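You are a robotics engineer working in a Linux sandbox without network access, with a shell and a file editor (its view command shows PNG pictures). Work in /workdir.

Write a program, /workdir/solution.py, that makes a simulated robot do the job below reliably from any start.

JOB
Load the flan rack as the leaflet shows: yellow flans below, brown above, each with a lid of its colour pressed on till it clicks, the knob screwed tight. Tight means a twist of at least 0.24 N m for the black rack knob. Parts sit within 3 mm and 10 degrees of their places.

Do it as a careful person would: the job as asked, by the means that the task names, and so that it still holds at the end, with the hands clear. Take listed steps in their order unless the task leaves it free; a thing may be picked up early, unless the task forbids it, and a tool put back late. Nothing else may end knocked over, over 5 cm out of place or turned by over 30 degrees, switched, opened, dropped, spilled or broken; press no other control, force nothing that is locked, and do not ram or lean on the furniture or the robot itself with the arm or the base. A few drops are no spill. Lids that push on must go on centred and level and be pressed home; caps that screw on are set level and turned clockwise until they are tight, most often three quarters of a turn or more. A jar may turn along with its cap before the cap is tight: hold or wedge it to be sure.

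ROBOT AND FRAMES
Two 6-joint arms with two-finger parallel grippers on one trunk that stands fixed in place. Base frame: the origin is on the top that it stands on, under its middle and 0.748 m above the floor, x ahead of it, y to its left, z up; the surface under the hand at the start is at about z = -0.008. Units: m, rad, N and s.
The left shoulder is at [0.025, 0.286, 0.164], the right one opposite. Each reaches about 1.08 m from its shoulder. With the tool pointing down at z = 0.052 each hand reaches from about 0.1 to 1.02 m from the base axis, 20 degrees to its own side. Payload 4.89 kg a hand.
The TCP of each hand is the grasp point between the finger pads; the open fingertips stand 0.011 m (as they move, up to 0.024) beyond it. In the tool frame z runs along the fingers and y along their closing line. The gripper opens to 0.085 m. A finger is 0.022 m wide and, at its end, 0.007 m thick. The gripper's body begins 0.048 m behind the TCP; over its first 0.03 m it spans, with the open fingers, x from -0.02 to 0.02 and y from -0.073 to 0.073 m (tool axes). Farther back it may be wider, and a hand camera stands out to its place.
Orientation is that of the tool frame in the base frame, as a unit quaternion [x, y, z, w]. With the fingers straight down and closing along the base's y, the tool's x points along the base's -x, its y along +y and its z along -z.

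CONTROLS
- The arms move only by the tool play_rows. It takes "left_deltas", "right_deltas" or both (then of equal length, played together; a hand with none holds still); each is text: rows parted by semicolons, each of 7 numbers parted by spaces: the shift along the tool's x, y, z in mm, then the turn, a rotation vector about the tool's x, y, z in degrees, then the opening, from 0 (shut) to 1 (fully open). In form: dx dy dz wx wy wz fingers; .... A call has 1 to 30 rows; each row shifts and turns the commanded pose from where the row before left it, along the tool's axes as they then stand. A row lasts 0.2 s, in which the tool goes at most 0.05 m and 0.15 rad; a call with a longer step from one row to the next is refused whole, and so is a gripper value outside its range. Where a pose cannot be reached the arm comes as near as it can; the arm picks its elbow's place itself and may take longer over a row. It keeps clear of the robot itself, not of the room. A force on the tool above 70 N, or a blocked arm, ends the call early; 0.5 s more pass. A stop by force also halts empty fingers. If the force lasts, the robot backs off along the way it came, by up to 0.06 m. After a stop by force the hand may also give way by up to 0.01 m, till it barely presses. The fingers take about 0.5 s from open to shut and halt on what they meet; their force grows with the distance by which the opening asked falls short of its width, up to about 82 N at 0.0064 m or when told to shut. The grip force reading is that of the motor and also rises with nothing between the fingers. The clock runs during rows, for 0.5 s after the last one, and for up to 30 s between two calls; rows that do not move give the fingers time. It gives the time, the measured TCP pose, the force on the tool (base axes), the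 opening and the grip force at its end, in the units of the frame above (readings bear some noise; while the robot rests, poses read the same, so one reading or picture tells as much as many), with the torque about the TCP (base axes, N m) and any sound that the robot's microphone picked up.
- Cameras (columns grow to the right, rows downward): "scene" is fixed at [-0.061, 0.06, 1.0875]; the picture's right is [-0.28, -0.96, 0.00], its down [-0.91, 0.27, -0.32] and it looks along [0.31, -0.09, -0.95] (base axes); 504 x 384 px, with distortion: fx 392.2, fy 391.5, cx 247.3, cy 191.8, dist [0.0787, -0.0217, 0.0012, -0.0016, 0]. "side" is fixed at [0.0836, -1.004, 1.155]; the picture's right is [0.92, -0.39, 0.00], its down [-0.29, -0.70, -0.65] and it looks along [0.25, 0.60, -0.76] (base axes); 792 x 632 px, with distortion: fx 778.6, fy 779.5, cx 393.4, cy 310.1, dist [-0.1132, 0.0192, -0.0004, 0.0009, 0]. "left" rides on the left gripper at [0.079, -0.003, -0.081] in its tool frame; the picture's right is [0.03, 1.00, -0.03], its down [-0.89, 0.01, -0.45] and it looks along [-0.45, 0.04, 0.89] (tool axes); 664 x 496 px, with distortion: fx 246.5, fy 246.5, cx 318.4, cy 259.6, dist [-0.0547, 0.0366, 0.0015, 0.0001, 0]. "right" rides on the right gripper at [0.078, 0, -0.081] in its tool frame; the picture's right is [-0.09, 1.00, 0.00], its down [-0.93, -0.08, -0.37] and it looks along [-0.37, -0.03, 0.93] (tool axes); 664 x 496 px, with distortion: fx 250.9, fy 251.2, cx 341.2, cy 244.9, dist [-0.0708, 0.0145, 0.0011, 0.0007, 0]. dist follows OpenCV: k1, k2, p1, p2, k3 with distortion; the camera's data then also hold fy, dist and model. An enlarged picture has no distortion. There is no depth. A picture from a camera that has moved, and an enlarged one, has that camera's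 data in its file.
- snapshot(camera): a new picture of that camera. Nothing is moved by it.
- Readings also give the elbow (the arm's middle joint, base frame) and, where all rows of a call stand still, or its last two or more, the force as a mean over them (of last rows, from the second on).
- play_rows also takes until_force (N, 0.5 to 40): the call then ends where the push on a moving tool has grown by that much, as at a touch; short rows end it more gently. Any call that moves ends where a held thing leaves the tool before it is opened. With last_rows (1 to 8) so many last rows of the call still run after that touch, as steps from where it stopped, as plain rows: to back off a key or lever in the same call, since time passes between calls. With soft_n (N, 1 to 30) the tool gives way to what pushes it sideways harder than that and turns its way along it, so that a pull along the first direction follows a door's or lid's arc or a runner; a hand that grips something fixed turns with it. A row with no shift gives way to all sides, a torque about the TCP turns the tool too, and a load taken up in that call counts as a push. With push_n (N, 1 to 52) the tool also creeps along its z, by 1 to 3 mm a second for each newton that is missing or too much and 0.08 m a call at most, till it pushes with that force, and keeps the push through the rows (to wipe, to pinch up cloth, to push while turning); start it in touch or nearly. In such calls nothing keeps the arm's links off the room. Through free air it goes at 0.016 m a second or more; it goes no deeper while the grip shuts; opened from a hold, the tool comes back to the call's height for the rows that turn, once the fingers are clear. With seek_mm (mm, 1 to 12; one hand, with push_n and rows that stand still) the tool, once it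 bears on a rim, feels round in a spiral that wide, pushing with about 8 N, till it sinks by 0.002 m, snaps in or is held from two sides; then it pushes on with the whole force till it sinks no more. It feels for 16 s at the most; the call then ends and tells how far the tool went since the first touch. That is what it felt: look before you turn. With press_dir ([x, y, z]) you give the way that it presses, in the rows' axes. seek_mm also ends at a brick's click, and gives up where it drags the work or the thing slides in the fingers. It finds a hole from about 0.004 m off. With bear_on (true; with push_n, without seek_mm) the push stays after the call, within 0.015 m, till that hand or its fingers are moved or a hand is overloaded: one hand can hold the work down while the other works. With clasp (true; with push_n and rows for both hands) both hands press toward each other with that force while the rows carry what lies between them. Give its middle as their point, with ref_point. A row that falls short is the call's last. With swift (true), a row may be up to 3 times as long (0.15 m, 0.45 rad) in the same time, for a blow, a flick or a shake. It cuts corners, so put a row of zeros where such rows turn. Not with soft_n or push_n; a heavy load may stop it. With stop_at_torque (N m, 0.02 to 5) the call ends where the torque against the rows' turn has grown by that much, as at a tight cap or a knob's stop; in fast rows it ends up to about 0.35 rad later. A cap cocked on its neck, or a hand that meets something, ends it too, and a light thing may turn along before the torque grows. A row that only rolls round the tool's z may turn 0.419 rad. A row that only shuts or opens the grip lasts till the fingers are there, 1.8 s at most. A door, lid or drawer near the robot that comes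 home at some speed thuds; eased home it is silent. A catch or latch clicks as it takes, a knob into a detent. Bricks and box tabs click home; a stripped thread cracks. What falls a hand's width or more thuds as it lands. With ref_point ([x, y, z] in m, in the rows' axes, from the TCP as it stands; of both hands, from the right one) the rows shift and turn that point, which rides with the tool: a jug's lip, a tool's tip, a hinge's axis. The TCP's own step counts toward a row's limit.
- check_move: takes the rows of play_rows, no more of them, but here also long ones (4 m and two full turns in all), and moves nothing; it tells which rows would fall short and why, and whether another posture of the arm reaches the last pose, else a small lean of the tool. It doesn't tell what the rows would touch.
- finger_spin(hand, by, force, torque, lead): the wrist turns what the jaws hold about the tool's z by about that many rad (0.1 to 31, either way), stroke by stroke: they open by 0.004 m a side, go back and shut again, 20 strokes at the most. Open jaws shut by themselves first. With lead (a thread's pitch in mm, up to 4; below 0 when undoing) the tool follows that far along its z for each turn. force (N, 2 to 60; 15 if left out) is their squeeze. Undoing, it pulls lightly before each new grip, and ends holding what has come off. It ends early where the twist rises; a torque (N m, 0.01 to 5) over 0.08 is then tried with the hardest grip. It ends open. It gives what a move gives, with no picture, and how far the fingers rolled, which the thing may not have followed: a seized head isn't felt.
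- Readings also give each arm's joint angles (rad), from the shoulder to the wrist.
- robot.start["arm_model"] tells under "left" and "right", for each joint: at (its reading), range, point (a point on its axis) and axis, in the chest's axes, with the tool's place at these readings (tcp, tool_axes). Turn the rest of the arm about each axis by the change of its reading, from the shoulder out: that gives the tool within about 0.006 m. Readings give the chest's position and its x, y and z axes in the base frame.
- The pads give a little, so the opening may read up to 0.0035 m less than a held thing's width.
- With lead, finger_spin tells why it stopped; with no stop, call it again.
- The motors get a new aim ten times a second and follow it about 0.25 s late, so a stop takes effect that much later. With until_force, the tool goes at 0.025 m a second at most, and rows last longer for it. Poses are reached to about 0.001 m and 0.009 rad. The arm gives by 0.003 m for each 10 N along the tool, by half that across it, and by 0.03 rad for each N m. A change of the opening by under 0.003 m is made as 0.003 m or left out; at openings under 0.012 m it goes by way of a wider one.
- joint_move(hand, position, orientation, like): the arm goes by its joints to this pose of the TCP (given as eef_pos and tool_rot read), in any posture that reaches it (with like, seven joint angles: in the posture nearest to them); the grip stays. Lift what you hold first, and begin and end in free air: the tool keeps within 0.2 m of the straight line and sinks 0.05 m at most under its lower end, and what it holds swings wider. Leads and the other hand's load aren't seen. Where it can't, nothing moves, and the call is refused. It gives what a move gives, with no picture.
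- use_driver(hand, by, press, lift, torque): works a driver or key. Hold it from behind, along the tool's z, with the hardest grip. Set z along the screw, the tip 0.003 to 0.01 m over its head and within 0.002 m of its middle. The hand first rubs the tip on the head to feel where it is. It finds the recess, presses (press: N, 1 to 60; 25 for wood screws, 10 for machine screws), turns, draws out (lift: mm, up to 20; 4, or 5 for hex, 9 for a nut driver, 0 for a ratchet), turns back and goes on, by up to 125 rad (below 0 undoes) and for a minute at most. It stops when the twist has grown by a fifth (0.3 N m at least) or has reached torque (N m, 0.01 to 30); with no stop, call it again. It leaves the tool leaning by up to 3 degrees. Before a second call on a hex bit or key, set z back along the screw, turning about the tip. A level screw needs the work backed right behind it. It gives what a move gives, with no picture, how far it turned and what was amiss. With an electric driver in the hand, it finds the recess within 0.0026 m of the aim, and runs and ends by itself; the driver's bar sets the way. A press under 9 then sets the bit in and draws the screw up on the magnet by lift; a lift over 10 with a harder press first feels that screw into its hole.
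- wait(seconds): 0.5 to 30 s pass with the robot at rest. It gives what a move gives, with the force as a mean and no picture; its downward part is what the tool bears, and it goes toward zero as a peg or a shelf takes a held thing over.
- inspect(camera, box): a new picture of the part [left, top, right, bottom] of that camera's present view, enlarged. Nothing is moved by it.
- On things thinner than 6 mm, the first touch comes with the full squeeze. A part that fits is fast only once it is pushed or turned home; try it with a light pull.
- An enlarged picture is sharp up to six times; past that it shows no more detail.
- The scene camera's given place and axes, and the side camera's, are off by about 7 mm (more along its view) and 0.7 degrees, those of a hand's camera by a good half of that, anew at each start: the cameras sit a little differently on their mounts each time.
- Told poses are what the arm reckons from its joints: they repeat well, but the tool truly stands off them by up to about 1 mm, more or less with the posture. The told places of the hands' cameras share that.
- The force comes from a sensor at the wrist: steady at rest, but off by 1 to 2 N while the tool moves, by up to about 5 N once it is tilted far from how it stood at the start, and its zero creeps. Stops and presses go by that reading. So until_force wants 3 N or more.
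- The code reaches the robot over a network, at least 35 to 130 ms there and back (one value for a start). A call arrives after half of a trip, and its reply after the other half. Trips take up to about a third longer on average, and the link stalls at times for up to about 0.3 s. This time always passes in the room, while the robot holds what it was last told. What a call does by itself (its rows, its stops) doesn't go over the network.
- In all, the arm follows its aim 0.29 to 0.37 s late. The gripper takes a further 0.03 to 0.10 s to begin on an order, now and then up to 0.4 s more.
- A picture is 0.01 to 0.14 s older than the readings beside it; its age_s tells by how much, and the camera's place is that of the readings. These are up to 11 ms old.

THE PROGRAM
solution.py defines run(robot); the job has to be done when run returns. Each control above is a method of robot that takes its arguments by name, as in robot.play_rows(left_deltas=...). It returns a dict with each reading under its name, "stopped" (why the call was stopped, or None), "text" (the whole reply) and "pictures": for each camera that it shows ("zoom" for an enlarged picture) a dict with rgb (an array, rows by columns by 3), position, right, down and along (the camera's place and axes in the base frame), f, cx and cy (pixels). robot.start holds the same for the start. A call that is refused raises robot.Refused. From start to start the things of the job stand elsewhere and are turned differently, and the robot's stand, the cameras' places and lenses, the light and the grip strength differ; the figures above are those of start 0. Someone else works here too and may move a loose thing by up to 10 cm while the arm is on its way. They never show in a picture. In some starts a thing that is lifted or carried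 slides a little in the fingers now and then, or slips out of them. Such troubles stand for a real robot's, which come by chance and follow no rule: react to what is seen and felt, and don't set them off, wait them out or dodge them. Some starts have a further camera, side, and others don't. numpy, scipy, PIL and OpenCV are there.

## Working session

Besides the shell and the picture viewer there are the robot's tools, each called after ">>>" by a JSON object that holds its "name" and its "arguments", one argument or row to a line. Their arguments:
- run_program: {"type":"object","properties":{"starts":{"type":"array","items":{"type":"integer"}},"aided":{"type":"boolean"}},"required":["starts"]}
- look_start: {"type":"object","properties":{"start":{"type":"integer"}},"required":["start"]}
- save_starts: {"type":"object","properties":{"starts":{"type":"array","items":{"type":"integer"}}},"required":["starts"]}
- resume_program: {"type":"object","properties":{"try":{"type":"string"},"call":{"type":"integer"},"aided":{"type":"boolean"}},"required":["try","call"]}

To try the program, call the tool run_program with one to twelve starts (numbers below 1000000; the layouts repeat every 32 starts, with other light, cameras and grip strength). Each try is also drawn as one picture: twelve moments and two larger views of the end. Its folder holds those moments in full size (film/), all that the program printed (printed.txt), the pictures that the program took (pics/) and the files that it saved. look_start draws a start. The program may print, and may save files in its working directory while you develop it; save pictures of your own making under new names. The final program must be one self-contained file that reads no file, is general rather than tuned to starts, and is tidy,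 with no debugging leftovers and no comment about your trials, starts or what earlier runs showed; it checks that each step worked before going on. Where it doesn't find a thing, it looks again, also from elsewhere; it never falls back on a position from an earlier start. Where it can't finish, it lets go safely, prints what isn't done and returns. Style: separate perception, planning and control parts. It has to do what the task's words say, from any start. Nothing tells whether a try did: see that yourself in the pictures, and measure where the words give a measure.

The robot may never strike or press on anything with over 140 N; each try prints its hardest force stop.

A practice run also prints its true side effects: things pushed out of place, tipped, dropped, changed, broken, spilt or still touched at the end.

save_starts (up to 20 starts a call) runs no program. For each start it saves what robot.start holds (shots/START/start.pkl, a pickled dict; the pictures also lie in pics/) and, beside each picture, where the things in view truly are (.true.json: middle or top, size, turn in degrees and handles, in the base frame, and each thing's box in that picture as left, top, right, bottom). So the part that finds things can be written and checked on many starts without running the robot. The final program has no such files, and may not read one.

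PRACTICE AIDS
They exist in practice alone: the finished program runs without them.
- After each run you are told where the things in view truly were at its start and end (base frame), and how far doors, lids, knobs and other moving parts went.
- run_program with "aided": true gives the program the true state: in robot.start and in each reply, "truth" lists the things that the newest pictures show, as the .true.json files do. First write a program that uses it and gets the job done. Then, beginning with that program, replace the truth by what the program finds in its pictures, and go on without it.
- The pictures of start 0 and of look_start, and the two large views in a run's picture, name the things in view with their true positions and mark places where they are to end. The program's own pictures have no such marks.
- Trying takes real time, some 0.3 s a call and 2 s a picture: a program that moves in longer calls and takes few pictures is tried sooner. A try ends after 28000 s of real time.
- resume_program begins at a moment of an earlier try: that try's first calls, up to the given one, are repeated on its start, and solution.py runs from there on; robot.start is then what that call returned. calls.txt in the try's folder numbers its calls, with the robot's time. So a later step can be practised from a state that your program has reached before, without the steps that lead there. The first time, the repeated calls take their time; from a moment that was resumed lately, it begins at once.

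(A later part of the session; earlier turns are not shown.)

```bash
cd /workdir && cat src/b_perception.py
```

```text
# ======================================================================================
# Perception: camera views, calibration, and matching the shapes' edges to pictures
# ======================================================================================

def sample(image, pixels):
    pixels = np.asarray(pixels, np.float32)
    values = cv2.remap(image, pixels.reshape(len(pixels), -1, 2), None, cv2.INTER_LINEAR,
                       borderMode=cv2.BORDER_REPLICATE)
    return values.reshape(*pixels.shape[:-1], -1)


class View:
    """A picture and the camera that took it; a hand camera also knows its own hand."""

    def __init__(self, picture, mount_error=Pose(), hand=None, opening=FULL_OPENING):
        axes = np.column_stack([picture["right"], picture["down"], picture["along"]])
        self.told = Pose(picture["position"], Rotation.from_matrix(axes).as_matrix())
        self.camera = self.told @ mount_error
        self.rgb = np.ascontiguousarray(picture["rgb"], np.uint8)
        self.size = np.array(self.rgb.shape[1::-1])
        self.focal = np.array([picture["f"], picture.get("fy", picture["f"])])
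        self.middle = np.array([picture["cx"], picture["cy"]]) - 0.5
        self.distortion = np.array(picture.get("dist", np.zeros(5)))[:4]
        self.hand, self.opening = hand, opening
        self.tones = cv2.GaussianBlur(np.log(self.rgb.astype(np.float32) + 20), (0, 0), 0.8)

    def project(self, points):
        local = self.camera.inward(points)
        depth = np.maximum(local[..., 2], 1 * MM)
        x, y = local[..., 0] / depth, local[..., 1] / depth
        k1, k2, p1, p2 = self.distortion
        r2 = x * x + y * y
        radial = 1 + k1 * r2 + k2 * r2 * r2
        bent = np.stack([x * radial + 2 * p1 * x * y + p2 * (r2 + 2 * x * x),
                         y * radial + 2 * p2 * x * y + p1 * (r2 + 2 * y * y)], -1)
        return np.where((r2 < 2)[..., None], bent * self.focal + self.middle, -1e3)

    @cached_property
    def clear(self):
        """The part of the picture that the hand does not cover."""
        mask = np.zeros(self.rgb.shape[:2], np.uint8)
        mask[3:-3, 3:-3] = 255
        if self.hand is not None:
            for low, high in hand_boxes(self.opening)[:7]:
                local = self.camera.inward(self.hand.outward(list(product(*zip(low - 1 * MM, high + 1 * MM)))))
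                flat = local[:, :2] / np.maximum(local[:, 2:], 1 * MM)
                r2 = np.minimum((flat ** 2).sum(1, keepdims=True), 1)
                pixels = flat * (1 + self.distortion[0] * r2) * self.focal + self.middle
                cv2.fillConvexPoly(mask, cv2.convexHull(pixels.astype(np.int32)), 0)
        return mask

    def sees(self, points, owner=None, others=()):
        """Which points lie in the picture, hidden neither by the hand nor by the given things."""
        seen = sample(self.clear, self.project(points))[..., 0] > 128
        for thing in [*others, owner] if owner else others:
            seen &= ~hidden_by(thing, points, self.camera.p, thing is owner)
        return seen


def hidden_by(thing, points, eye, own):
    """Which points the thing's solids hide from the eye; a solid does not hide its own edges."""
    start = thing.pose.inward(points)
    ray = thing.pose.inward(eye) - start
    hidden = np.zeros(len(points), bool)
    for x, y, radius, bottom, top in thing.solids:
        offset = start[:, :2] - (x, y)
        rise = np.maximum(ray[:, 2], 1e-6)
        enter, leave = np.maximum((bottom - start[:, 2]) / rise, 0), np.minimum((top - start[:, 2]) / rise, 1)
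        nearest = -(offset * ray[:, :2]).sum(1) / np.maximum((ray[:, :2] ** 2).sum(1), 1e-12)
        miss = np.linalg.norm(offset + np.clip(nearest, enter, leave)[:, None] * ray[:, :2], axis=1)
        on_it = (np.linalg.norm(offset, axis=1) < radius + 1.5 * MM) & (start[:, 2] > bottom - 0.5 * MM)
        hidden |= (leave > enter) & (miss < radius + 0.5 * MM) & ~(on_it & own)
    return hidden


def ground_grid(centre, half, step):
    x, y = (c + np.arange(-round(h / step), round(h / step) + 1) * step
            for c, h in zip(centre[:2], np.broadcast_to(half, 2)))
    return np.stack(np.meshgrid(x, y, [centre[2]]), -1)[:, :, 0]


def track_marks(views, centre):
    """Sight lines (view, mark, xyz in the camera's axes) to marks near the table; zero if unseen."""
    step, window = 0.7 * MM, (31, 31)
    grid = ground_grid(centre, 0.22, step)
    maps = []
    for view in views:
        grey = sample(view.tones, view.project(grid)).mean(2)
        grey -= cv2.GaussianBlur(grey, (0, 0), 5)
        grey /= np.sqrt(cv2.GaussianBlur(grey * grey, (0, 0), 8) + 0.008 ** 2)
        maps.append(np.clip(128 + 50 * grey * view.sees(grid), 0, 255).astype(np.uint8))
    marks = cv2.goodFeaturesToTrack(maps[0], 700, 0.01, 12, blockSize=15)
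    if marks is None:
        raise Setback("the table shows no marks to calibrate a camera by")
    sights = np.zeros((len(views), len(marks), 3))
    for view, image, sight in zip(views, maps, sights):
        found, ok, _ = cv2.calcOpticalFlowPyrLK(maps[0], image, marks, None, winSize=window, maxLevel=3)
        for k in np.flatnonzero(ok):
            a, b = (cv2.getRectSubPix(m, window, at[k, 0].tolist()) for m, at in ((maps[0], marks), (image, found)))
            if b.std() > 5 and cv2.matchTemplate(a, b, cv2.TM_CCOEFF_NORMED)[0, 0] > 0.8:
                sight[k] = unit(view.camera.inward(grid[0, 0] + np.append(found[k, 0], 0) * step))
    return sights[:, sights.any(2).sum(0) >= 3]


def calibrate(views, centre):
    """How a hand camera truly sits on its mount, and the table's height, from views of the table."""
    sights = track_marks(views, centre)
    seen = sights.any(2)
    if seen.shape[1] < 15:
        raise Setback("too few marks on the table to calibrate a camera by")

    def intersect(x):
        cameras = [view.told @ Pose(x[:3], turn(x[3:])) for view in views]
        eyes = np.array([camera.p for camera in cameras])
        rays = np.einsum("vij,vnj->vni", [camera.R for camera in cameras], sights)
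        across = (np.eye(3) - rays[..., None] * rays[..., None, :]) * seen[..., None, None]
        marks = np.linalg.solve(across.sum(0), np.einsum("vnij,vj->ni", across, eyes)[..., None])[..., 0]
        return marks, np.einsum("vnij,vnj->vni", across, unit(marks - eyes[:, None]))

    def residuals(x):
        return np.concatenate([intersect(x)[1][seen].ravel() / 1e-3, x[:3] / (10 * MM), x[3:] / DEG])

    x = least_squares(residuals, np.zeros(6), loss="soft_l1", x_scale=1e-3).x
    x = least_squares(residuals, x, loss="cauchy", x_scale=1e-3).x
    marks, misses = intersect(x)
    heights = marks[np.linalg.norm(misses, axis=2).max(0) < 3e-3, 2]
    if len(heights) < 10:
        raise Setback("the views of a hand camera do not agree")
    close = np.abs(heights - heights[:, None]) < 1 * MM
    return Pose(x[:3], turn(x[3:])), np.median(heights[close[close.sum(1).argmax()]])


def edge_directions(views, grid, step, contrast=0.04):
    """Mean over the views of the edges' doubled directions, laid onto a level grid."""
    total, count = np.zeros((*grid.shape[:2], 2), np.float32), np.zeros(grid.shape[:2], np.float32)
    for view in views:
        cell = step * view.focal[0] / max(view.camera.p[2] - grid[0, 0, 2], 0.03)
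        pixels = view.project(grid)
        tones = sample(cv2.GaussianBlur(view.tones, (0, 0), 0.5 * cell), pixels)
        gx, gy = (cv2.Sobel(tones, cv2.CV_32F, k, 1 - k, scale=1 / 8) for k in (1, 0))
        xx, yy, xy = (gx * gx).sum(2), (gy * gy).sum(2), (gx * gy).sum(2)
        steep = np.clip((unit(view.camera.p - grid)[..., 2] - 0.45) / 0.25, 0, 1)
        seen = steep * (sample(view.clear, pixels)[..., 0] > 128)
        total += np.stack([xx - yy, 2 * xy], -1) * (seen / (xx + yy + contrast ** 2))[..., None]
        count += seen
    return total / np.maximum(count, min(len(views) / 2, 1.5))[..., None]


def scan(views, kind, centre, half, step, scale=1.0, count=1):
    """The best matches for a level thing whose underside lies at the centre's height."""
    shape = SHAPES[kind]
    grid = ground_grid(centre, half, step)
    level = np.abs(shape.tangents[:, 2]) < 0.1
    if len(views) == 1:
        level &= shape.facing @ (views[0].camera.p - centre) >= 0
    layers = [(level & (shape.points[:, 2] == z), edge_directions(views, grid + UP * z * scale, step))
              for z in np.unique(shape.points[level, 2])]
    reach = int(np.linalg.norm(shape.points[:, :2], axis=1).max() * scale / step) + 2
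    yaws = np.arange(0, shape.period, 1.5 / reach) if shape.period else [0.0]
    best, best_yaw = np.full(grid.shape[:2], -1, np.float32), np.zeros(grid.shape[:2])
    for yaw in yaws:
        cells = np.rint(shape.points @ turn(UP * yaw).T * scale / step).astype(int) + reach
        doubled = 2 * (np.arctan2(shape.tangents[:, 1], shape.tangents[:, 0]) + yaw)
        score = np.zeros_like(best)
        for (chosen, directions), (k, wave) in product(layers, enumerate((np.cos, np.sin))):
            kernel = np.zeros((2 * reach + 1, 2 * reach + 1), np.float32)
            np.add.at(kernel, (cells[chosen, 1], cells[chosen, 0]), -wave(doubled[chosen]) / level.sum())
            score += cv2.filter2D(directions[..., k], -1, kernel, borderType=cv2.BORDER_CONSTANT)
        best_yaw[score > best] = yaw
        best = np.maximum(best, score)
    found = []
    for _ in range(count):
        cell = np.unravel_index(best.argmax(), best.shape)
        found.append(Thing(kind, Pose.upright(grid[cell], best_yaw[cell]), scale, score=float(best[cell])))
        cv2.circle(best, (int(cell[1]), int(cell[0])), reach, -1, -1)
    return found



def edge_hits(view, thing, others, reach):
    """The picture's edges near the thing's visible ones.

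    For each visible edge sample: how it moves across the sight line as the thing shifts, turns and
    grows, and the offsets and strengths of the picture's edges along that way. Also the pixel's size.
    """
    shape, pose = thing.shape, thing.pose
    points, tangents = pose.outward(shape.points * thing.scale), shape.tangents @ pose.R.T
    rays = points - view.camera.p
    pixel = np.linalg.norm(rays.mean(0)) / view.focal[0]
    seen = ((rays @ pose.R * shape.facing).sum(1) <= 0) & view.sees(points, thing, others)
    if seen.sum() < 8:
        return None
    points, tangents, normals = points[seen], tangents[seen], unit(np.cross(rays, tangents))[seen]
    step = max(0.7 * pixel, 0.1 * MM)
    offsets = np.arange(-int(reach / step) - 4, int(reach / step) + 5) * step
    probes = points[:, None] + normals[:, None] * offsets[:, None]
    profile = np.mean([sample(view.tones, view.project(probes + tangents[:, None] * k * step))
                       for k in (-2, 0, 2)], 0)
    slope = np.linalg.norm(gaussian_filter1d(profile, 1.0, axis=1, order=1), axis=2)
    before, here, after = slope[:, :-2], slope[:, 1:-1], slope[:, 2:]
    peak = (here > before) & (here >= after)
    between = peak * 0.5 * (after - before) / np.maximum(2 * here - before - after, 1e-9)
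    strength = peak * here ** 2 / (here ** 2 + 0.02 ** 2) * np.sqrt(here / (slope.max(1, keepdims=True) + 1e-9))
    arms = points - pose.p
    motion = np.column_stack([normals, np.cross(arms, normals), (arms * normals).sum(1)])
    return motion, offsets[1:-1] + between * step, strength, pixel


def slack(across, up, lean=0.0, yaw=0.0, scale=0.0):
    """How far a fit may be expected to stray from its first guess (mm, degrees, fraction)."""
    return np.diag([across * MM, across * MM, up * MM, lean * DEG, lean * DEG, yaw * DEG, scale])


def fit(things, views, freedom, others=(), blur=2.0 * MM):
    """Moves things, as one body about the first one's origin, until their edges match the pictures.

    The columns of freedom are the ways it may move. The score tells how much of the edges is found.
    """
    strayed, score = np.zeros(freedom.shape[1]), 0.0
    for width in np.geomspace(blur, 0.25 * MM, 5):
        origin = things[0].pose.p
        hits = []
        for view, thing in product(views, things):
            hit = edge_hits(view, thing, [t for t in (*things, *others) if t is not thing], 2.5 * width + 0.5 * MM)
            if hit:
                lever, motion = thing.pose.p - origin, hit[0]
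                motion[:, 3:] += np.column_stack([np.cross(lever, motion[:, :3]), motion[:, :3] @ lever])
                hits.append((motion @ freedom, *hit[1:]))
        if not hits:
            break
        step = np.zeros_like(strayed)
        for _ in range(8):
            stiffness, pull, found = np.eye(len(step)), -strayed, []
            for motion, offsets, strength, pixel in hits:
                spread = max(width, 0.8 * pixel)
                match = strength * np.exp(-0.5 * ((offsets - (motion @ step)[:, None]) / spread) ** 2)
                total = match.sum(1)
                weight = 0.1 / (total + 0.2) / spread ** 2
                stiffness = stiffness + motion.T @ (motion * (total * weight)[:, None])
                pull = pull + motion.T @ ((match * offsets).sum(1) * weight)
                found.append(match.max(1))
            step = np.linalg.solve(stiffness, pull)
        strayed, change, score = strayed + step, freedom @ step, np.concatenate(found).mean()
        things = [replace(t, scale=t.scale * (1 + change[6]),
                          pose=t.pose.shifted((t.pose.p - origin) * change[6]).turned(change[3:6], origin).shifted(change[:3]))
                  for t in things]
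    return [replace(t, score=score) for t in things]


def locate(thing, views, others, across=1.5, up=0.5):
    """The thing as found near its last known pose; it has leaned or sunk only if that matches clearly better."""
    match, = scan(views[-1:], thing.kind, thing.pose.p, thing.radius + 10 * MM, 1 * MM, thing.scale)
    twist = wrap(match.pose.yaw - thing.pose.yaw, thing.shape.period) if thing.shape.period else 0.0
    trials = []
    for guess in (thing, thing.at(Pose.upright(match.pose.p, thing.pose.yaw + twist))):
        trials.append((0.0, *fit([guess], views, slack(across, up, 0, 3), others, 1.5 * MM)))
        trials.append((0.05, *fit([guess], views, slack(4, 4, 8, 3), others, 3 * MM)))
    return max(trials, key=lambda trial: trial[1].score - trial[0])[1]


def tint(thing, views):
    """How yellow and how red the thing's top is, against the brightest parts of the pictures."""
    points = thing.top + circle(17, -3, spacing=4)[:, :3] * MM
    tints = []
    for view in views:
        seen = view.sees(points) & (unit(view.camera.p - points)[:, 2] > 0.6)
        if seen.mean() > 0.5:
            white = np.percentile(view.rgb[::4, ::4], 95, axis=(0, 1))
            red, green, blue = (sample(view.rgb, view.project(points[seen])) / white).T
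            tints.append([np.median(green - blue), np.median((red - blue) / (red + 0.01))])
    return np.median(tints, 0) if tints else np.zeros(2)


def rim_outline(views, guess):
    """The pose of a tray or basket and the distances from there to its four sides."""
    half = guess.shape.points.max(0)
    grid = ground_grid(guess.pose.p + UP * half[2], 0.21, 1 * MM)
    directions = edge_directions(views, grid, 1 * MM, contrast=0.15)

    def side(yaw, k):
        angle = yaw + k * np.pi / 2
        offsets = half[k % 2] + np.arange(-20, 21) * MM
        along = heading(angle + np.pi / 2) * np.linspace(-0.7, 0.7, 40)[:, None] * half[1 - k % 2]
        points = guess.pose.p + heading(angle) * offsets[:, None, None] + along
        strength = (sample(directions, (points - grid[0, 0])[..., :2] / MM) @ heading(2 * angle)[:2]).mean(1)
        return strength.max(), offsets[strength.argmax()]

    yaw = max(guess.pose.yaw + np.arange(-5, 5.1, 0.5) * DEG, key=lambda yaw: sum(side(yaw, k)[0] for k in range(4)))
    return Pose.upright(guess.pose.p, yaw), np.array([side(yaw, k)[1] for k in range(4)])


def rim_points(pose, sides, rings):
    """Points round a rim; each ring is set in by some mm and lies at some height in mm."""
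    length, width = (sides[:2] + sides[2:]) / MM
    edges = [edge for inset, z in rings for edge in rectangle(length - 2 * inset, width - 2 * inset, z, 0)]
    return pose.outward(np.vstack(edges)[:, :3] * MM + np.append(sides[:2] - sides[2:], 0) / 2)


class Scene:
    """What is known of the table: the rack with all that is on it, the loose parts and the fixtures."""

    PARTS = {"guard": 1, "tier": 2, "flan": 6, "lid": 6, "knob": 1}
    HALF_SIZE = (0.38, 0.62)
    LEAST_SCORE = 0.42

    def __init__(self, table):
        self.table, self.middle = table, np.array([0.38, 0.0, table])
        self.rack, self.loose, self.fixtures = [], [], np.zeros((0, 3))

    @property
    def foot(self):
        return self.rack[0]

    @property
    def scale(self):
        return self.foot.scale

    def besides(self, *things):
        return [thing for thing in self.rack + self.loose if thing not in things]

    def on_rack(self, kind, colour=None):
        return [thing for thing in self.rack if thing.kind == kind and colour in (None, thing.colour)]

    def take_stock(self, views):
        """Finds everything anew."""
        if self.rack:
            self.follow_rack(views)
        else:
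            self.find_foot(views)
        self.find_fixtures(views)
        self.loose = []
        for kind, count in self.PARTS.items():
            self.find_parts(views, kind, count - len(self.on_rack(kind)))

    def find_foot(self, views):
        guess = scan(views, "foot", self.middle, self.HALF_SIZE, 2 * MM)
        foot, = fit(guess, views, slack(4, 0.7, scale=0.03), blur=3 * MM)
        if foot.score < self.LEAST_SCORE:
            raise Setback("the rack's foot is not in sight")
        self.rack = [foot, replace(foot, kind="post")]

    def measure_post(self, views):
        """Finds which way the flats of the bare post face."""
        trials = [fit([thing.at(Pose.upright(thing.pose.p, yaw)) for thing in self.rack], views,
                      slack(1.5, 0.7, 0, 20, 0.005), blur=1 * MM) for yaw in np.arange(0, 120, 20) * DEG]
        self.rack = max(trials, key=lambda things: things[0].score)

    def follow_rack(self, views, others=()):
        moved = fit(self.rack, views, slack(2, 0.1, 0, 0.3 if len(self.rack) == 2 else 2), others)
        if moved[0].score < 0.3:
            raise Setback("the rack is not where it was")
        for thing, new in zip(self.rack, moved):
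            thing.pose = new.pose

    def find_fixtures(self, views):
        """Points on the trays' rims, the basket with its heap and the leaflet's stand."""
        points = [np.zeros((0, 3))]
        for kind, count, rings in (("tray", 2, [(0, 12.5), (4, 12.5), (8, 7)]),
                                   ("basket", 1, [(3, 35), (0, 56), (25, 75), (50, 90), (75, 90)])):
            points += [rim_points(*rim_outline(views, guess), rings)
                       for guess in scan(views, kind, self.middle, self.HALF_SIZE, 4 * MM, count=count)
                       if guess.score > 0.3]
        leaflet, = scan(views, "leaflet", self.middle + [0.17, 0, 0], (0.2, 0.45), 4 * MM)
        face = [line((0.53 * z, -225, z), (0.53 * z, 225, z), spacing=15) for z in range(0, 290, 15)]
        face += [line((0.53 * z, y, z), (160, y, z), spacing=15) for z in range(0, 290, 15) for y in (-225, 225)]
        points.append(Pose.upright(leaflet.pose.p, wrap(leaflet.pose.yaw, np.pi)).outward(np.vstack(face)[:, :3] * MM))
        self.fixtures = np.vstack(points)

    def find_parts(self, views, kind, count):
        if not count:
            return
        coloured = kind in ("flan", "lid")
        found = []
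        for guess in scan(views, kind, self.middle + UP * 5 * MM * coloured, self.HALF_SIZE,
                          (1.4 if kind == "knob" else 1.8) * MM, self.scale, count + 10):
            near = [view for view in views if unit(view.camera.p - guess.pose.p)[2] > 0.65]
            taken = any(thing.distances(guess.pose.p + UP * np.arange(4)[:, None] * 5 * MM).min() < 5 * MM
                        for thing in self.besides())
            if taken or len(found) == count or guess.score < 0.35 or (coloured and tint(guess, near)[1] < 0.15):
                continue
            level, = fit([guess], near, slack(3, 4 if coloured else 1, 0, 5), self.rack, 3 * MM)
            leaning, = fit([guess], near, slack(4, 5, 8, 5), self.rack, 3 * MM)
            thing = leaning if leaning.score > level.score + 0.05 else level
            if coloured:
                thing.colour = "yellow" if tint(thing, near)[0] > 0.3 else "brown"
            if thing.score > self.LEAST_SCORE:
                found.append(thing)
        self.loose += found
```

```bash
cd /workdir && cat src/c_planning.py src/d_control.py dev/build.py dev/wrap.py dev/lib.py
```

```text
# ======================================================================================
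# Planning: reach, clearance, grasps and routes
# ======================================================================================

SHOULDER = np.array([0.06, -0.42, 0.164])
UPPER_ARM, FOREARM, WRIST_OFFSET, WRIST_LINK, HAND_LENGTH = 0.425, 0.392, 0.1335, 0.1, 0.242
MIRROR = {"right": np.array([1, 1, 1]), "left": np.array([1, -1, 1])}


def posture(side, pose):
    """Joint angles and the places of shoulder, elbow and wrist joints for a pose; None out of reach."""
    mirror = MIRROR[side]
    x_axis, z_axis = pose.R[:, 0] * mirror, pose.R[:, 2] * mirror
    wrist = pose.p * mirror - HAND_LENGTH * z_axis - SHOULDER
    if np.hypot(*wrist[:2]) < WRIST_OFFSET + 0.02:
        return None
    swing = np.arctan2(wrist[1], wrist[0]) - np.arcsin(WRIST_OFFSET / np.hypot(*wrist[:2]))
    ahead, inward = heading(swing), heading(swing + np.pi / 2)
    pitch = np.arctan2(-z_axis @ ahead, -z_axis[2])
    link = np.cos(pitch) * ahead - np.sin(pitch) * UP
    end = wrist - WRIST_LINK * link - WRIST_OFFSET * inward
    cosine = (end @ end - UPPER_ARM ** 2 - FOREARM ** 2) / (2 * UPPER_ARM * FOREARM)
    if abs(cosine) > 1:
        return None
    bend = np.arccos(cosine)
    lift = np.arctan2(end @ ahead, end[2]) - np.arctan2(FOREARM * np.sin(bend), UPPER_ARM + FOREARM * cosine)
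    roll = np.arctan2(np.cross(x_axis, link) @ z_axis, -x_axis @ link)
    angles = np.array([swing, lift, bend, lift + bend - pitch, np.pi / 2 - np.arcsin(z_axis @ inward), roll])
    elbow = UPPER_ARM * (np.sin(lift) * ahead + np.cos(lift) * UP)
    return angles, (np.array([elbow, end, end + WRIST_OFFSET * inward, wrist]) + SHOULDER) * mirror


# ======================================================================================
# Control: one arm with its gripper and camera
# ======================================================================================

def between(start, goal, stride=45 * MM):
    """Poses on the straight way to the goal, a row apart."""
    distance, angle = start.gap(goal)
    count = max(1, int(np.ceil(max(distance / stride, angle / 0.14))))
    return [start.toward(goal, k / count) for k in range(1, count + 1)]


class Arm:
    def __init__(self, robot, side):
        self.robot, self.side = robot, side
        self.read(robot.start)
        self.aim, self.opening = self.pose, FULL_OPENING
        self.viewfinder = View(robot.start["pictures"][side])
        self.mount, self.mount_error = self.pose.inverse() @ self.viewfinder.told, Pose()

    def read(self, reply):
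        own = {key[len(self.side) + 1:]: value for key, value in reply.items() if key.startswith(self.side)}
        self.pose = Pose(own["eef_pos"], Rotation.from_quat(own["tool_rot"]).as_matrix())
        self.force, self.torque = np.array(own["contact_force"]), np.array(own["wrist_torque"])
        self.width, self.joints = own["gripper_width"], np.array(own["joint angles"])
        return reply

    def rows(self, path):
        steps = [a.inverse() @ b for a, b in zip([self.aim, *path], path)]
        rows = [[*step.p / MM, *turn_vector(step.R) / DEG, self.opening / FULL_OPENING] for step in steps]
        return {f"{self.side}_deltas": "; ".join(" ".join(f"{value:.4f}" for value in row) for row in rows)}

    def follow(self, path, **options):
        """Plays the poses, one a row, as far as the first stop."""
        for first in range(0, len(path), 30):
            part = path[first:first + 30]
            reply = self.read(self.robot.play_rows(**self.rows(part), **options))
            self.track(part[-1], reply["stopped"])
            if reply["stopped"]:
                break
        return reply

    def track(self, aim, stopped):
        """Keeps the reckoning of the commanded pose in step with the readings."""
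        distance, angle = aim.gap(self.pose)
        if not stopped and np.linalg.norm(self.force) > 6:
            self.aim = aim
        else:
            self.aim = aim.toward(self.pose, 1.0 if stopped or distance > 1.5 * MM or angle > 0.8 * DEG else 0.3)

    def go(self, goal, stride=45 * MM, settle=0, **options):
        return self.follow(between(self.aim, goal, stride) + [goal] * settle, **options)

    def set_opening(self, opening):
        self.opening = np.clip(opening, 0, FULL_OPENING)
        return self.follow([self.aim])

    def look(self, centre=None, radius=None):
        """A view from the hand's camera: all that it sees, or enlarged on a ball."""
        if centre is None:
            picture = self.robot.snapshot(camera=self.side)["pictures"][self.side]
        else:
            finder = self.viewfinder
            finder.camera = self.pose @ self.mount @ self.mount_error
            half = radius * finder.focal[0] / max(finder.camera.inward(centre)[2], 0.03)
            half = np.minimum(half * finder.size / finder.size[1], finder.size / 2)
            middle = np.clip(finder.project(centre), half, finder.size - half)
            box = np.rint([*middle - half, *middle + half]).astype(int).tolist()
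            picture = self.robot.inspect(camera=self.side, box=box)["pictures"]["zoom"]
        return View(picture, self.mount_error, self.pose, self.width)
import sys,glob
parts=sorted(glob.glob('/workdir/src/*.py'))+(['/workdir/dev/wrap.py']+sys.argv[1:] if sys.argv[1:] else [])
open('/workdir/solution.py','w').write(''.join(open(p).read() for p in parts))
compile(open('/workdir/solution.py').read(),'solution.py','exec')


# ---------------------------------------------------------------- dev wrapper
import pickle, time, traceback, base64, zlib, re as _re
np.set_printoptions(precision=2, suppress=True, linewidth=220)
_LOGF = open('dev.txt', 'w'); _PICS = []; _ST = dict(n=0, t=0)
def log(*a):
    print(*a, file=_LOGF); _LOGF.flush()
def ps(P):
    return '(%.1f %.1f %.1f y%.1f l%.1f)' % (*P.p / MM, P.yaw / DEG, P.lean / DEG)
def hs(P):
    return '(%.1f %.1f %.1f y%.1f t%.1f)' % (*P.p / MM, np.arctan2(-P.R[0, 1], P.R[1, 1]) / DEG, 180 - P.lean / DEG)
class Spy:
    def __init__(s, r):
        s.r = r; s.start = r.start; s.Refused = r.Refused
    def __getattr__(s, name):
        def call(**k):
            _ST['n'] += 1
            short = {a: (v.count(';') + 1 if a.endswith('deltas') else v) for a, v in k.items()}
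            try: o = getattr(s.r, name)(**k)
            except s.Refused as e:
                log('#%d' % _ST['n'], name, short, 'REFUSED', e); raise
            if name in ('snapshot', 'inspect'): return o
            if name == 'check_move':
                if 'every row' not in o['text']: log('#%d' % _ST['n'], name, short, o['text'])
                return o
            side = k.get('hand') or ('left' if 'left_deltas' in k else 'right')
            extra = [l for l in o['text'].split('\n') if l.strip() and not _re.match(r'(t:|left|right|chest|stopped)', l)]
            P = Pose(o[side + '_eef_pos'], Rotation.from_quat(o[side + '_tool_rot']).as_matrix())
            log('#%d' % _ST['n'], 't%.0f' % o['t'], name if name != 'play_rows' else '', ' '.join('%s=%s' % (a.replace('_deltas', ''), np.round(v, 2) if not isinstance(v, (str, bool)) else v) for a, v in short.items()), hs(P),
                'F', np.array(o[side + '_contact_force']), 'T', np.array(o[side + '_wrist_torque']), 'w%.1f g%.0f' % (o[side + '_gripper_width'] / MM, o[side + '_grasp_force']),
                ('STOP<%s>' % o['stopped'].replace('the force on the tool changed by as much as was asked','touch').replace("; the commanded pose now lies on the row's line, as far along as the tool got",' ~').replace('stopped in ','')) if o['stopped'] else '', ' | '.join(extra), {a: v for a, v in o.items() if not _re.match(r'(t$|left|right|chest|text|stopped|pictures|truth)', a)} or '')
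            return o
        return call
_look = Arm.look
def look(s, *a, **k):
    v = _look(s, *a, **k)
    _PICS.append(dict(n=_ST['n'], side=s.side, png=cv2.imencode('.png', v.rgb)[1].tobytes(), told=(v.told.p, v.told.R), err=(s.mount_error.p, s.mount_error.R), focal=v.focal,
                      middle=v.middle, dist=v.distortion, hand=(s.pose.p, s.pose.R), w=s.width, things=[]))
    v.index = len(_PICS) - 1
    log('#%d' % _ST['n'], 'pic', v.index, s.side, 'f%.0f' % v.focal[0])
    return v
Arm.look = look
def pack(t): return (t.kind, t.pose.p, t.pose.R, t.scale, t.colour, t.score)
def unpack(t): return Thing(t[0], Pose(t[1], t[2]), *t[3:])
def dump(): pickle.dump(_PICS, open('pics.pkl', 'wb'))
def spied(f):
    def run(robot):
        try: f(Spy(robot))
        except Exception:
            log(traceback.format_exc()); print(traceback.format_exc()[-600:])
        finally: dump()
    return run
import glob,pickle,json,sys,time,re
for _f in sorted(glob.glob('/workdir/src/*.py')): exec(compile(open(_f).read(),_f,'exec'))
np.set_printoptions(precision=2,suppress=True,linewidth=200)
def truth(s):
    T={}
    for f in glob.glob(f'/workdir/shots/{s%32}/pics/*.true.json'):
        for t in json.load(open(f))['things']: T[(t['name'],tuple(t['centre']))]=t
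    out=[]
    sc=np.mean([t['size'][0]/.1349*.5+t['size'][2]/.1482*.5 for t in T.values() if t['name']=='rack foot'])
    for t in T.values():
        k=t['name'].split()[-1]; c='' if k not in('flan','lid') else 'yellow' if t['name'].split()[0] in('egg','yellow') else 'brown'
        out.append(Thing(k,Pose.upright([*t['centre'][:2],t['foot_top_z'][0]],t['yaw']*DEG),sc,c,t['tilt']))
    return out
def mont(ims,cols,w,out='/workdir/dev/m.png'):
    h=int(w*ims[0].shape[0]/ims[0].shape[1]); ims=[cv2.resize(i,(w,h),interpolation=cv2.INTER_AREA) for i in ims]
    while len(ims)%cols: ims.append(np.zeros_like(ims[0]))
    cv2.imwrite(out,np.vstack([np.hstack(ims[i:i+cols]) for i in range(0,len(ims),cols)])[:,:,::-1])
def logview(e,m=Pose()): return View(e['pic'],m,Pose(e['p'],Rotation.from_quat(e['q']).as_matrix()),e['w'])
def draw(v,things,k=2,col=(255,0,0),others=None):
    im=cv2.resize(v.rgb,None,fx=k,fy=k,interpolation=cv2.INTER_CUBIC)
    for t in things:
        P=t.pose.outward(t.shape.points*t.scale); F=t.shape.facing@t.pose.R.T
        ok=((v.camera.p-P)*F).sum(1)>=0
        ok&=v.sees(P,t,[o for o in (others or []) if o is not t])
        for u in (v.project(P)[ok]+.5)*k-.5:
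            cv2.circle(im,(int(round(u[0])),int(round(u[1]))),0 if k<2 else 1,col,-1)
    return im
def survey(s,zoom=False):
    L=pickle.load(open(f'/workdir/runs/006_start{s}/log.pkl','rb')); C=pickle.load(open('/workdir/dev/cal6.pkl','rb'))
    return {side:[logview(e,Pose(*C[s,side][:2])) for e in L if e['side']==side and e['tag'].endswith('_z')==zoom] for side in('right','left')},(C[s,'right'][2]+C[s,'left'][2])/2
def unpack(t): return Thing(t[0], Pose(t[1], t[2]), *t[3:])
def ps(P): return '(%.1f %.1f %.1f y%.1f l%.1f)' % (*P.p / MM, P.yaw / DEG, P.lean / DEG)
class Pics:
    def __init__(s,run): s.L=pickle.load(open(glob.glob(f'/workdir/runs/{run}*/pics.pkl')[0] if '_' not in run else f'/workdir/runs/{run}/pics.pkl','rb'))
    def __len__(s): return len(s.L)
    def __getitem__(s,i):
        e=s.L[i]; p,R=e['told']
        err=[x['err'] for x in s.L if x['side']==e['side']][-1]
        pic=dict(rgb=cv2.imdecode(np.frombuffer(e['png'],np.uint8),1),position=p,right=R[:,0],down=R[:,1],along=R[:,2],f=e['focal'][0],fy=e['focal'][1],cx=e['middle'][0]+.5,cy=e['middle'][1]+.5,dist=e['dist'])
        v=View(pic,Pose(*err),Pose(*e['hand']),e['w']); v.things=[unpack(t) for t in e['things']]; v.index=i; v.side=e['side']; return v
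def label(im,t): cv2.putText(im,str(t),(8,im.shape[0]//14),0,im.shape[0]/450,(0,255,255),2); return im
def crop(v,ts,c,r,k=4):
    im=draw(v,ts,k,(0,255,0)); u=(v.project(c)+.5)*k; h=int(r*v.focal[0]/v.camera.inward(c)[2]*k)
    return cv2.getRectSubPix(im,(2*h,2*h),tuple(map(float,u)))
```

```bash
cd /workdir && cat dev/x0.py dev/x4.py dev/x5.py dev/x6.py dev/x7.py dev/t3.py dev/t5.py dev/sp.py
```

```text
MOUNTS = {'left': ([0.07899999999999996, -0.002161595838404168, -0.08079583840416155], [[0.027233342185979777, -0.8909891674927569, -0.45320707020516077], [0.9991584235484742, 0.010350967916428101, 0.039690075778725985], [-0.030672295732619474, -0.45390655522228057, 0.8905212234420545]]), 'right': ([0.07915844184155812, -0.00020000000000003348, -0.0791418415581584], [[-0.08746771572221637, -0.9267417100612951, -0.3653754254722171], [0.9961658418826228, -0.08073249388979456, -0.03370281733949479], [0.0017361372706700415, -0.3669224267648413, 0.9302499226360497]])}
LENS = {'left': {'position': [0.4597, 0.1556, 0.3464], 'right': [-0.0272, 0.9992, 0.0287], 'down': [0.891, 0.0113, 0.4539], 'along': [0.4532, 0.0379, -0.8906], 'f': 246.5, 'cx': 318.4, 'cy': 259.6, 'fy': 246.5, 'dist': [-0.0547, 0.0366, 0.0015, 0.0001, 0.0], 'model': 'radial', 'age_s': 0.09}, 'right': {'position': [0.4188, -0.2579, 0.3706], 'right': [0.0875, 0.9962, -0.0019], 'down': [0.9275, -0.0807, 0.3651], 'along': [0.3635, -0.0337, -0.931], 'f': 250.9, 'cx': 341.2, 'cy': 244.9, 'fy': 251.2, 'dist': [-0.0708, 0.0145, 0.0011, 0.0007, 0.0], 'model': 'radial', 'age_s': 0.101}}

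S = 1.024; Z0 = -0.008
RACK = Pose.upright([.2026, -.0914, Z0], 75 * DEG)
def arms(robot):
    robot.start['pictures'] = {k: dict(v, rgb=np.zeros((496, 664, 3), np.uint8)) for k, v in LENS.items()}
    if 'left_eef_pos' not in robot.start: robot.start = dict(robot.wait(seconds=.5), pictures=robot.start['pictures'])
    L, R = Arm(robot, 'left'), Arm(robot, 'right')
    for A in (L, R): A.mount = Pose(*MOUNTS[A.side]); A.opening = min(A.width, .085)
    L.mount_error = Pose([2e-05, -0.00267, 0.00113], turn([0.00115, -0.00189, 0.00068]))
    R.mount_error = Pose([-0.00339, 0.00214, 0.00295], turn([-0.00561, -0.00217, 0.00038]))
    return L, R
def H(p, yaw=0, tilt=0): return Pose(p, hand_rotation(yaw * DEG, tilt * DEG))
def aimed(A, target, dist, yaw, tilt):
    R = hand_rotation(yaw * DEG, tilt * DEG); cam = Pose((0, 0, 0), R) @ A.mount
    d = unit(cam.R @ [0, -0.25, 1])
    return Pose(target - d * dist - cam.p, R)
def go(A, P, *a, **k):
    o = A.go(P, *a, **k); log('      err', (A.pose.p - P.p) / MM, turn_vector(A.pose.R @ P.R.T) / DEG); return o
def flan(L, x, y, cup, yaw, level=0, pyaw=-20, tilt=0, sq=2.5):
    F = Thing('flan', Pose([x, y, Z0 + .006]), S)
    L.opening = .066
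    def G(): 
        Rr = hand_rotation(pyaw * DEG, tilt * DEG); return Pose(F.top - UP * .005 - Rr[:, 2] * .014, Rr)
    go(L, G() @ Pose([0, 0, -.2])); go(L, G() @ Pose([0, 0, -.06]), settle=2); v1 = L.look()
    F, = scan([v1], 'flan', F.pose.p, .06, .001, S)
    F, = fit([F], [v1], slack(3, 1)); log(ps(F.pose), F.score)
    go(L, G(), .02, settle=2)
    L.set_opening(.05 * S - sq * MM); held = L.pose.inverse() @ F.pose
    go(L, L.aim.raised(.19), .03)
    seat = RACK.p + heading(cup * DEG) * .044 * S + UP * (.0141 + .0538 * level) * S
    Rr = hand_rotation(yaw * DEG, tilt * DEG); g = Pose(seat - Rr @ held.p, Rr)
    go(L, g.raised(.18 - .054 * level), .03)
    go(L, g.raised(.03), .03, settle=2); v = L.look(seat + UP * .05, .07)
    F = F.at(L.pose @ held); log(ps(F.pose)); F, = fit([F], [v], slack(1, 1, 3)); log(ps(F.pose), F.score)
    go(L, g.raised(-.004), .003, until_force=4)
    L.set_opening(.064)
    go(L, g.raised(.18 - .054 * level))
def lid_to(R, x, y, z, cup, yaw, level=0, sq=3, off=(0, 0, 0), pyaw=0, tilt=0):
    D = Thing('lid', Pose([x, y, Z0 + z]), S); R.opening = .072
    def G():
        Rr = hand_rotation(pyaw * DEG, tilt * DEG); low = Rr @ [-.011, 0, tip_reach(.056)]
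        c = Rr @ [-.009 * (tilt > 10), 0, tip_reach(.056)]
        return Pose(D.pose.p + UP * .0025 - [c[0], c[1], low[2]], Rr)
    go(R, G() @ Pose([0, 0, -.23])); go(R, G() @ Pose([0, 0, -.05]), settle=2); v1 = R.look(D.pose.p, .05)
    go(R, G(), .02, settle=2); v2 = R.look(D.pose.p, .045)
    D, = fit([D], [v1, v2], slack(2, .5)); log(ps(D.pose), D.score)
    R.set_opening(.0554 * S - sq * MM); held = R.pose.inverse() @ D.pose; held.p[1] = 0
    go(R, R.aim.raised(.02)); go(R, R.aim @ Pose([0, 0, -.21]), .03)
    seat = RACK.p + heading(cup * DEG) * .044 * S + UP * (.0141 + .0413 - .008 + .0538 * level) * S
    Rr = hand_rotation(yaw * DEG, tilt * DEG); g = Pose(seat - Rr @ held.p, Rr)
    go(R, g.raised(.16 - .054 * level), .03)
    go(R, g.raised(.06), .03, settle=2); v = R.look(seat + UP * .04, .06)
    D = D.at(R.pose @ held); log(ps(D.pose)); D, = fit([D], [v], slack(1, .5)); log(ps(D.pose), D.score); held = R.pose.inverse() @ D.pose
    F = Thing('flan', Pose(seat - UP * .0333 * S), S); log(ps(F.pose)); F, = fit([F], [v], slack(2, .5), [D]); log(ps(F.pose), F.score)
    _PICS[-1]['things'] = [pack(D), pack(F)]
    g = Pose(F.top - UP * .008 * S - Rr @ held.p + np.array(off) * MM, Rr); log('seat', hs(g))
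    go(R, g.raised(.012), .02, settle=2)
    return g, F

def lid(R, x, y, z, cup, yaw, pressyaw, level=0, mode=0, **k):
    g, F = lid_to(R, x, y, z, cup, yaw, level, **k)
    go(R, g.raised(-.004), .002, until_force=4, **({'soft_n': 1} if mode % 2 else {}))
    R.set_opening(.07); R.look(F.top, .05)
    go(R, R.aim.raised(.15 - .054 * level)); R.opening = 0
    g = H(F.top + UP * .027, pressyaw)
    go(R, g.raised(.13 - .054 * level)); go(R, g.raised(.012), settle=1)
    if mode < 2: R.follow([R.aim] * 10, push_n=25)
    elif mode < 4: go(R, g.raised(-.015), .002, until_force=25)
    else: go(R, g.raised(-.009), .002, settle=2)
    go(R, g.raised(.03)); R.set_opening(.07); R.look(F.top, .05); go(R, g.raised(.15))
@spied
def run(robot):
    L, R = arms(robot)
    go(L, H([.36, .36, .30], -10)); go(R, H([.36, -.36, .30], 10))
    rng = np.random.default_rng(int(abs(robot.start['left_eef_pos'][0]) * 1e4)); out = []
    for i in range(160):
        A, sg = ((R, 1), (L, -1))[i % 2]
        r = rng.uniform(.12, .27); b = rng.uniform(-20, 100); tilt = rng.choice([0, 0, 15, 30, 45]); yaw = b + rng.uniform(-70, 50) if tilt else b - 30 + rng.uniform(-160, 160)
        if tilt == 0: r = rng.uniform(.19, .28)
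        if i == 1: r, b, tilt, yaw = .215, 47.6, 0, 20
        pts = [H(((SHOULDER + heading((11 + (b - 11) * k) * DEG) * .305) * [1, sg, 0]) + UP * .3, sg * (10 + (yaw - 10) * k), tilt * k) for k in (.25, .5, .75, 1)]
        p = (SHOULDER + heading(b * DEG) * r) * [1, sg, 0]
        pts += [H(p + UP * z, sg * yaw, tilt) for z in np.arange(.25, 0, -.015)]
        o = robot.r.check_move(**A.rows(pts))
        out.append((A.side, r, b, yaw, tilt, [(q.p, q.R) for q in pts], o['text']))
    pickle.dump(out, open('reach.pkl', 'wb'))
@spied
def run(robot):
    _ST['n'] = 58
    L, R = arms(robot)
    flan(L, .205, .2615, 195, -165, pyaw=-60, tilt=20)
    go(L, H([.38, .35, .3], -20))
    lid(R, .2435, -.2404, .006, -45, 105, 105, mode=0)
    lid(R, .3718, -.4038, .006, 195, 45, 45, mode=3, off=(0, 1.5, 0))
    lid(R, .2885, -.4372, .006, 75, 75, 75, mode=4, pyaw=10, tilt=20)
    tier = Pose.upright([.5644, -.4157, Z0], 37.9 * DEG); R.opening = .05
    g = H(tier.p + UP * .055 * S, 7.9)
    go(R, g.raised(.18)); go(R, g.raised(.07), settle=2); v1 = R.look(tier.p, .085)
    go(R, g, .02, settle=2); v2 = R.look()
    T, = fit([Thing('tier', tier, S)], [v1, v2], slack(3, 1, 0, 3)); log(ps(T.pose), T.score)
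    R.set_opening(.018); held = R.pose.inverse() @ T.pose
    go(R, g.raised(.18), .03)
    seat = Pose.upright(RACK.p + UP * .0644 * S, RACK.yaw)
    go(R, seat.raised(.10) @ held.inverse(), .03, settle=2)
    v = R.look(); T = T.at(R.pose @ held); log(ps(T.pose))
    T, = fit([T], [v], slack(1, 1, 2, 2)); log(ps(T.pose), T.score); held = R.pose.inverse() @ T.pose
    go(R, seat.raised(.092) @ held.inverse(), settle=2); log('seat', hs(seat @ held.inverse()))
    go(R, seat.raised(-.004) @ held.inverse(), .005, until_force=10, soft_n=2)
    R.set_opening(.05); go(R, R.aim.raised(.1)); go(R, H([.38, -.35, .3], 20))
    flan(L, .2951, .2659, 195, -20, 1)
    flan(L, .186, .176, 75, -105, 1)
    flan(L, .186, .075, -45, -45, 1)
    go(L, H([.38, .35, .3], -20))
    lid(R, .3187, -.2598, .006, -45, 135, 135, 1, mode=2, off=(2.5, 0, 0))
    lid(R, .3295, -.3385, .006, 195, 15, 15, 1, mode=3, off=(0, 2.5, 0), pyaw=70)
    lid(R, .1632, -.2992, .0, 75, 75, 75, 1, mode=2, pyaw=80, tilt=40)
    go(R, H([.33, -.2, .25], 0))
    K = np.array([.3769, -.1349, Z0 + .015])
    for yaw, tilt, d in ((-10, -25, .17), (70, -25, .15), (20, 35, .15)):
        go(R, aimed(R, K, d, yaw, tilt).raised(.08 if yaw < 0 else 0), settle=2); R.look(K, .035)
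    go(R, H([.35, -.15, .2], 0))
@spied
def run(robot):
    _ST['n'] = 191
    L, R = arms(robot)
    for (x, y, cup, yaw, off, pyaw, push) in ((.3187, -.2598, -45, 135, (3, 0, 0), 0, 8), (.3295, -.3385, 195, 15, (0, 3, 0), 70, 20)):
        g, F = lid_to(R, x, y, .006, cup, yaw, 1, sq=4, off=off, pyaw=pyaw)
        go(R, g.raised(-.004), .002, until_force=5, soft_n=1)
        R.follow([R.aim] * 5, push_n=push, seek_mm=4)
        R.set_opening(.07); R.look(F.top, .05)
        go(R, R.aim.raised(.04)); R.set_opening(0)
        g = H(F.top + UP * .027, yaw)
        go(R, g.raised(.012), settle=1)
        go(R, g.raised(-.015), .002, until_force=25)
        go(R, g.raised(.15))
    go(R, H([.33, -.2, .25], 0)); R.opening = .085
    K = np.array([.3769, -.1349, Z0 + .015])
    for yaw, tilt, d in ((100, -25, .15), (40, 0, .17), (20, 35, .17)):
        go(R, aimed(R, K, d, yaw, tilt), settle=2); R.look(K, .035)
    go(R, H([.35, -.12, .2], 0))
    Gd = Thing('guard', Pose.upright([.4113, -.0405, Z0], 39 * DEG), S); R.opening = .045
    def G(): return H(Gd.pose.p + UP * .030, 9)
    go(R, G().raised(.06), settle=2); v1 = R.look(Gd.pose.p, .06)
    Gd, = fit([Gd], [v1], slack(3, .5, 0, 3)); log(ps(Gd.pose), Gd.score)
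    go(R, G(), .02, settle=2); v2 = R.look(Gd.pose.p, .06)
    Gd, = fit([Gd], [v1, v2], slack(3, 1, 0, 3)); log(ps(Gd.pose), Gd.score)
    R.set_opening(.018); held = R.pose.inverse() @ Gd.pose
    go(R, R.aim.raised(.19), .03)
    seat = Pose.upright(RACK.p + UP * .1182 * S, RACK.yaw - 30 * DEG)
    go(R, seat.raised(.07) @ held.inverse(), .03, settle=2)
    v = R.look(seat.p + UP * .05, .06); Gd = Gd.at(R.pose @ held); log(ps(Gd.pose))
    Gd, = fit([Gd], [v], slack(1, 1, 2, 2)); log(ps(Gd.pose), Gd.score); held = R.pose.inverse() @ Gd.pose; _PICS[-1]['things'] = [pack(Gd)]
    go(R, seat.raised(.036) @ held.inverse(), settle=2); log('seat', hs(seat @ held.inverse())); R.look(seat.p + UP * .03, .03)
    go(R, seat.raised(-.004) @ held.inverse(), .002, until_force=6, soft_n=1)
    R.look(seat.p, .06)
    R.set_opening(.045); go(R, R.aim.raised(.04)); R.look(seat.p, .07); go(R, R.aim.raised(.04))
    Kn = Thing('knob', Pose([.3769, -.1349, Z0]), S); R.opening = .055
    def G(): return H(Kn.pose.p + UP * .036, 30)
    go(R, G().raised(.2)); go(R, G().raised(.06), settle=2); v1 = R.look(Kn.top, .04)
    go(R, G(), .02, settle=2); v2 = R.look(Kn.top, .04)
    R.set_opening(.028); R.look(Kn.top, .04)
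    go(R, G().raised(.19), .03)
@spied
def run(robot):
    _ST['n'] = 265
    L, R = arms(robot); R.opening = .028
    g = H([.2034, -.0912, .131 + .0369], 30)
    go(R, g.raised(.05), .03, settle=2); R.look(g.p, .05)
    go(R, g.raised(.018), settle=2); R.look(g.p - UP * .02, .04)
    go(R, g, .002, until_force=4, soft_n=1); R.look(g.p - UP * .03, .06)
    for i in range(3):
        o = R.read(robot.finger_spin(hand='right', by=31, force=15, torque=.3, lead=1.25)); log(o['text'])
        R.look(g.p - UP * .03, .07)
        if o['stopped']: break
    R.aim = R.pose; R.opening = .05
    go(R, R.aim.raised(.05))
from lib import *
ims=[]
for s in [0, 3, 6, 11, 15, 17, 19, 21, 24, 29][int(sys.argv[1])::2]:
    V,z=survey(s); A=V['right']+V['left']; T=truth(s); t0=time.time()
    sc=Scene(z); sc.take_stock(A)
    print('start',s,'scale',round(sc.scale/T[0].scale,3),len(sc.loose),round(time.time()-t0))
    for kind in Scene.PARTS:
        out=[]
        for b in [t for t in sc.loose if t.kind==kind]:
            t=min(T,key=lambda t:np.linalg.norm((t.pose.p-b.pose.p)[:2])); d=np.linalg.norm((b.pose.outward(UP*b.height/2)-t.pose.p)[:2])/MM
            out.append([d,(b.pose.p[2]-t.pose.p[2])/MM*(t.score<2),b.score,*tint(b,A)])
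            if kind!='knob' and (t.kind!=kind or t.colour!=b.colour): print('   WRONG',b,t)
            if b.pose.lean>.01 or t.score>2: print('   lean',b,round(b.pose.lean/DEG,1),t.score)
        out=np.array(out); print('  ',kind,len(out),out.min(0),out.max(0),np.sort(out[:,3])[2:4]) if kind in('lid','flan') else None
    g=ground_grid(sc.middle+UP*.012,sc.HALF_SIZE,.0015); num=0; den=1e-6
    for v in A:
        w=(v.sees(g)*unit(v.camera.p-g)[...,2]**20)[...,None]; num=num+sample(v.rgb,v.project(g))*w; den=den+w
    im=(num/den).astype(np.uint8)
    for p in (sc.fixtures[sc.fixtures[:,2]<.06]-g[0,0])/.0015: cv2.circle(im,(int(round(p[0])),int(round(p[1]))),0,(255,0,0),-1)
    for t in sc.besides(): p=(t.pose.p-g[0,0])/.0015; cv2.putText(im,t.kind[0],(int(p[0])-4,int(p[1])+4),0,.6,(0,255,255),2)
    ims.append(im)
mont(ims,5,400,'/workdir/dev/m%s.png'%sys.argv[1])
from lib import *
for s in [0, 3, 6, 11, 15, 17, 19, 21, 24, 29]:
    V,z=survey(s); Z,_=survey(s,True); A=V['right']+V['left']; AZ=Z['right']+Z['left']; T=truth(s)
    f,=scan(A,'foot',np.array([.28,0,z]),(.2,.25),2*MM)
    f,=fit([f],A,slack(4,1,0,0,.03),blur=3*MM)
    t=[t for t in T if t.kind=='foot'][0]
    R=[]
    for yaw in np.arange(0,120,20)*DEG:
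        p,=fit([Thing('post',Pose.upright(f.pose.p,yaw),f.scale)],AZ,slack(1,1,0,10,0.01),blur=1*MM); R.append(p)
    R.sort(key=lambda p:-p.score)
    print(s,ps(f.pose),round(f.scale/t.scale,3),[(round(p.score,2),round(wrap(p.pose.yaw-t.pose.yaw+30*DEG,120*DEG)/DEG,1)) for p in R].__repr__().replace('np.float64',''),(R[0].pose.p-t.pose.p)/MM,R[0].scale/t.scale)
    if s==0:
        print(ps(R[0].pose),z)
        for kind,vs,c,half,step,n,dz in (('guard',V['right'],(.42,0),(.2,.25),2,1,0),('knob',V['right'],(.42,0),(.2,.3),1.2,1,0),
        ('tier',V['right'],(.5,-.33),(.25,.28),2,1,0),('tier',V['left'],(.5,.28),(.25,.28),2,1,0),
        ('lid',V['right'],(.28,-.28),(.26,.26),1.6,6,4),('flan',V['left'],(.28,.24),(.26,.28),1.6,6,6)):
            for a in scan(vs,kind,np.array([*c,z+dz*MM]),half,step*MM,t.scale,n):
                b,=fit([a],vs,slack(4,4,0,5,.0),blur=3*MM); tt=min(T,key=lambda t:np.linalg.norm((t.pose.p-a.pose.p)[:2])); print('   ',kind,tt.colour,ps(b.pose),ps(tt.pose))
from lib import *
P=Pics(sys.argv[1]); idx=eval(sys.argv[2]) if sys.argv[2]!='all' else range(len(P)); cols=int(sys.argv[3]); w=int(sys.argv[4])
mont([label(draw(P[i],P[i].things if len(sys.argv)<6 else [],2,(0,255,0),P[i].things),i) for i in idx],cols,w)
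```

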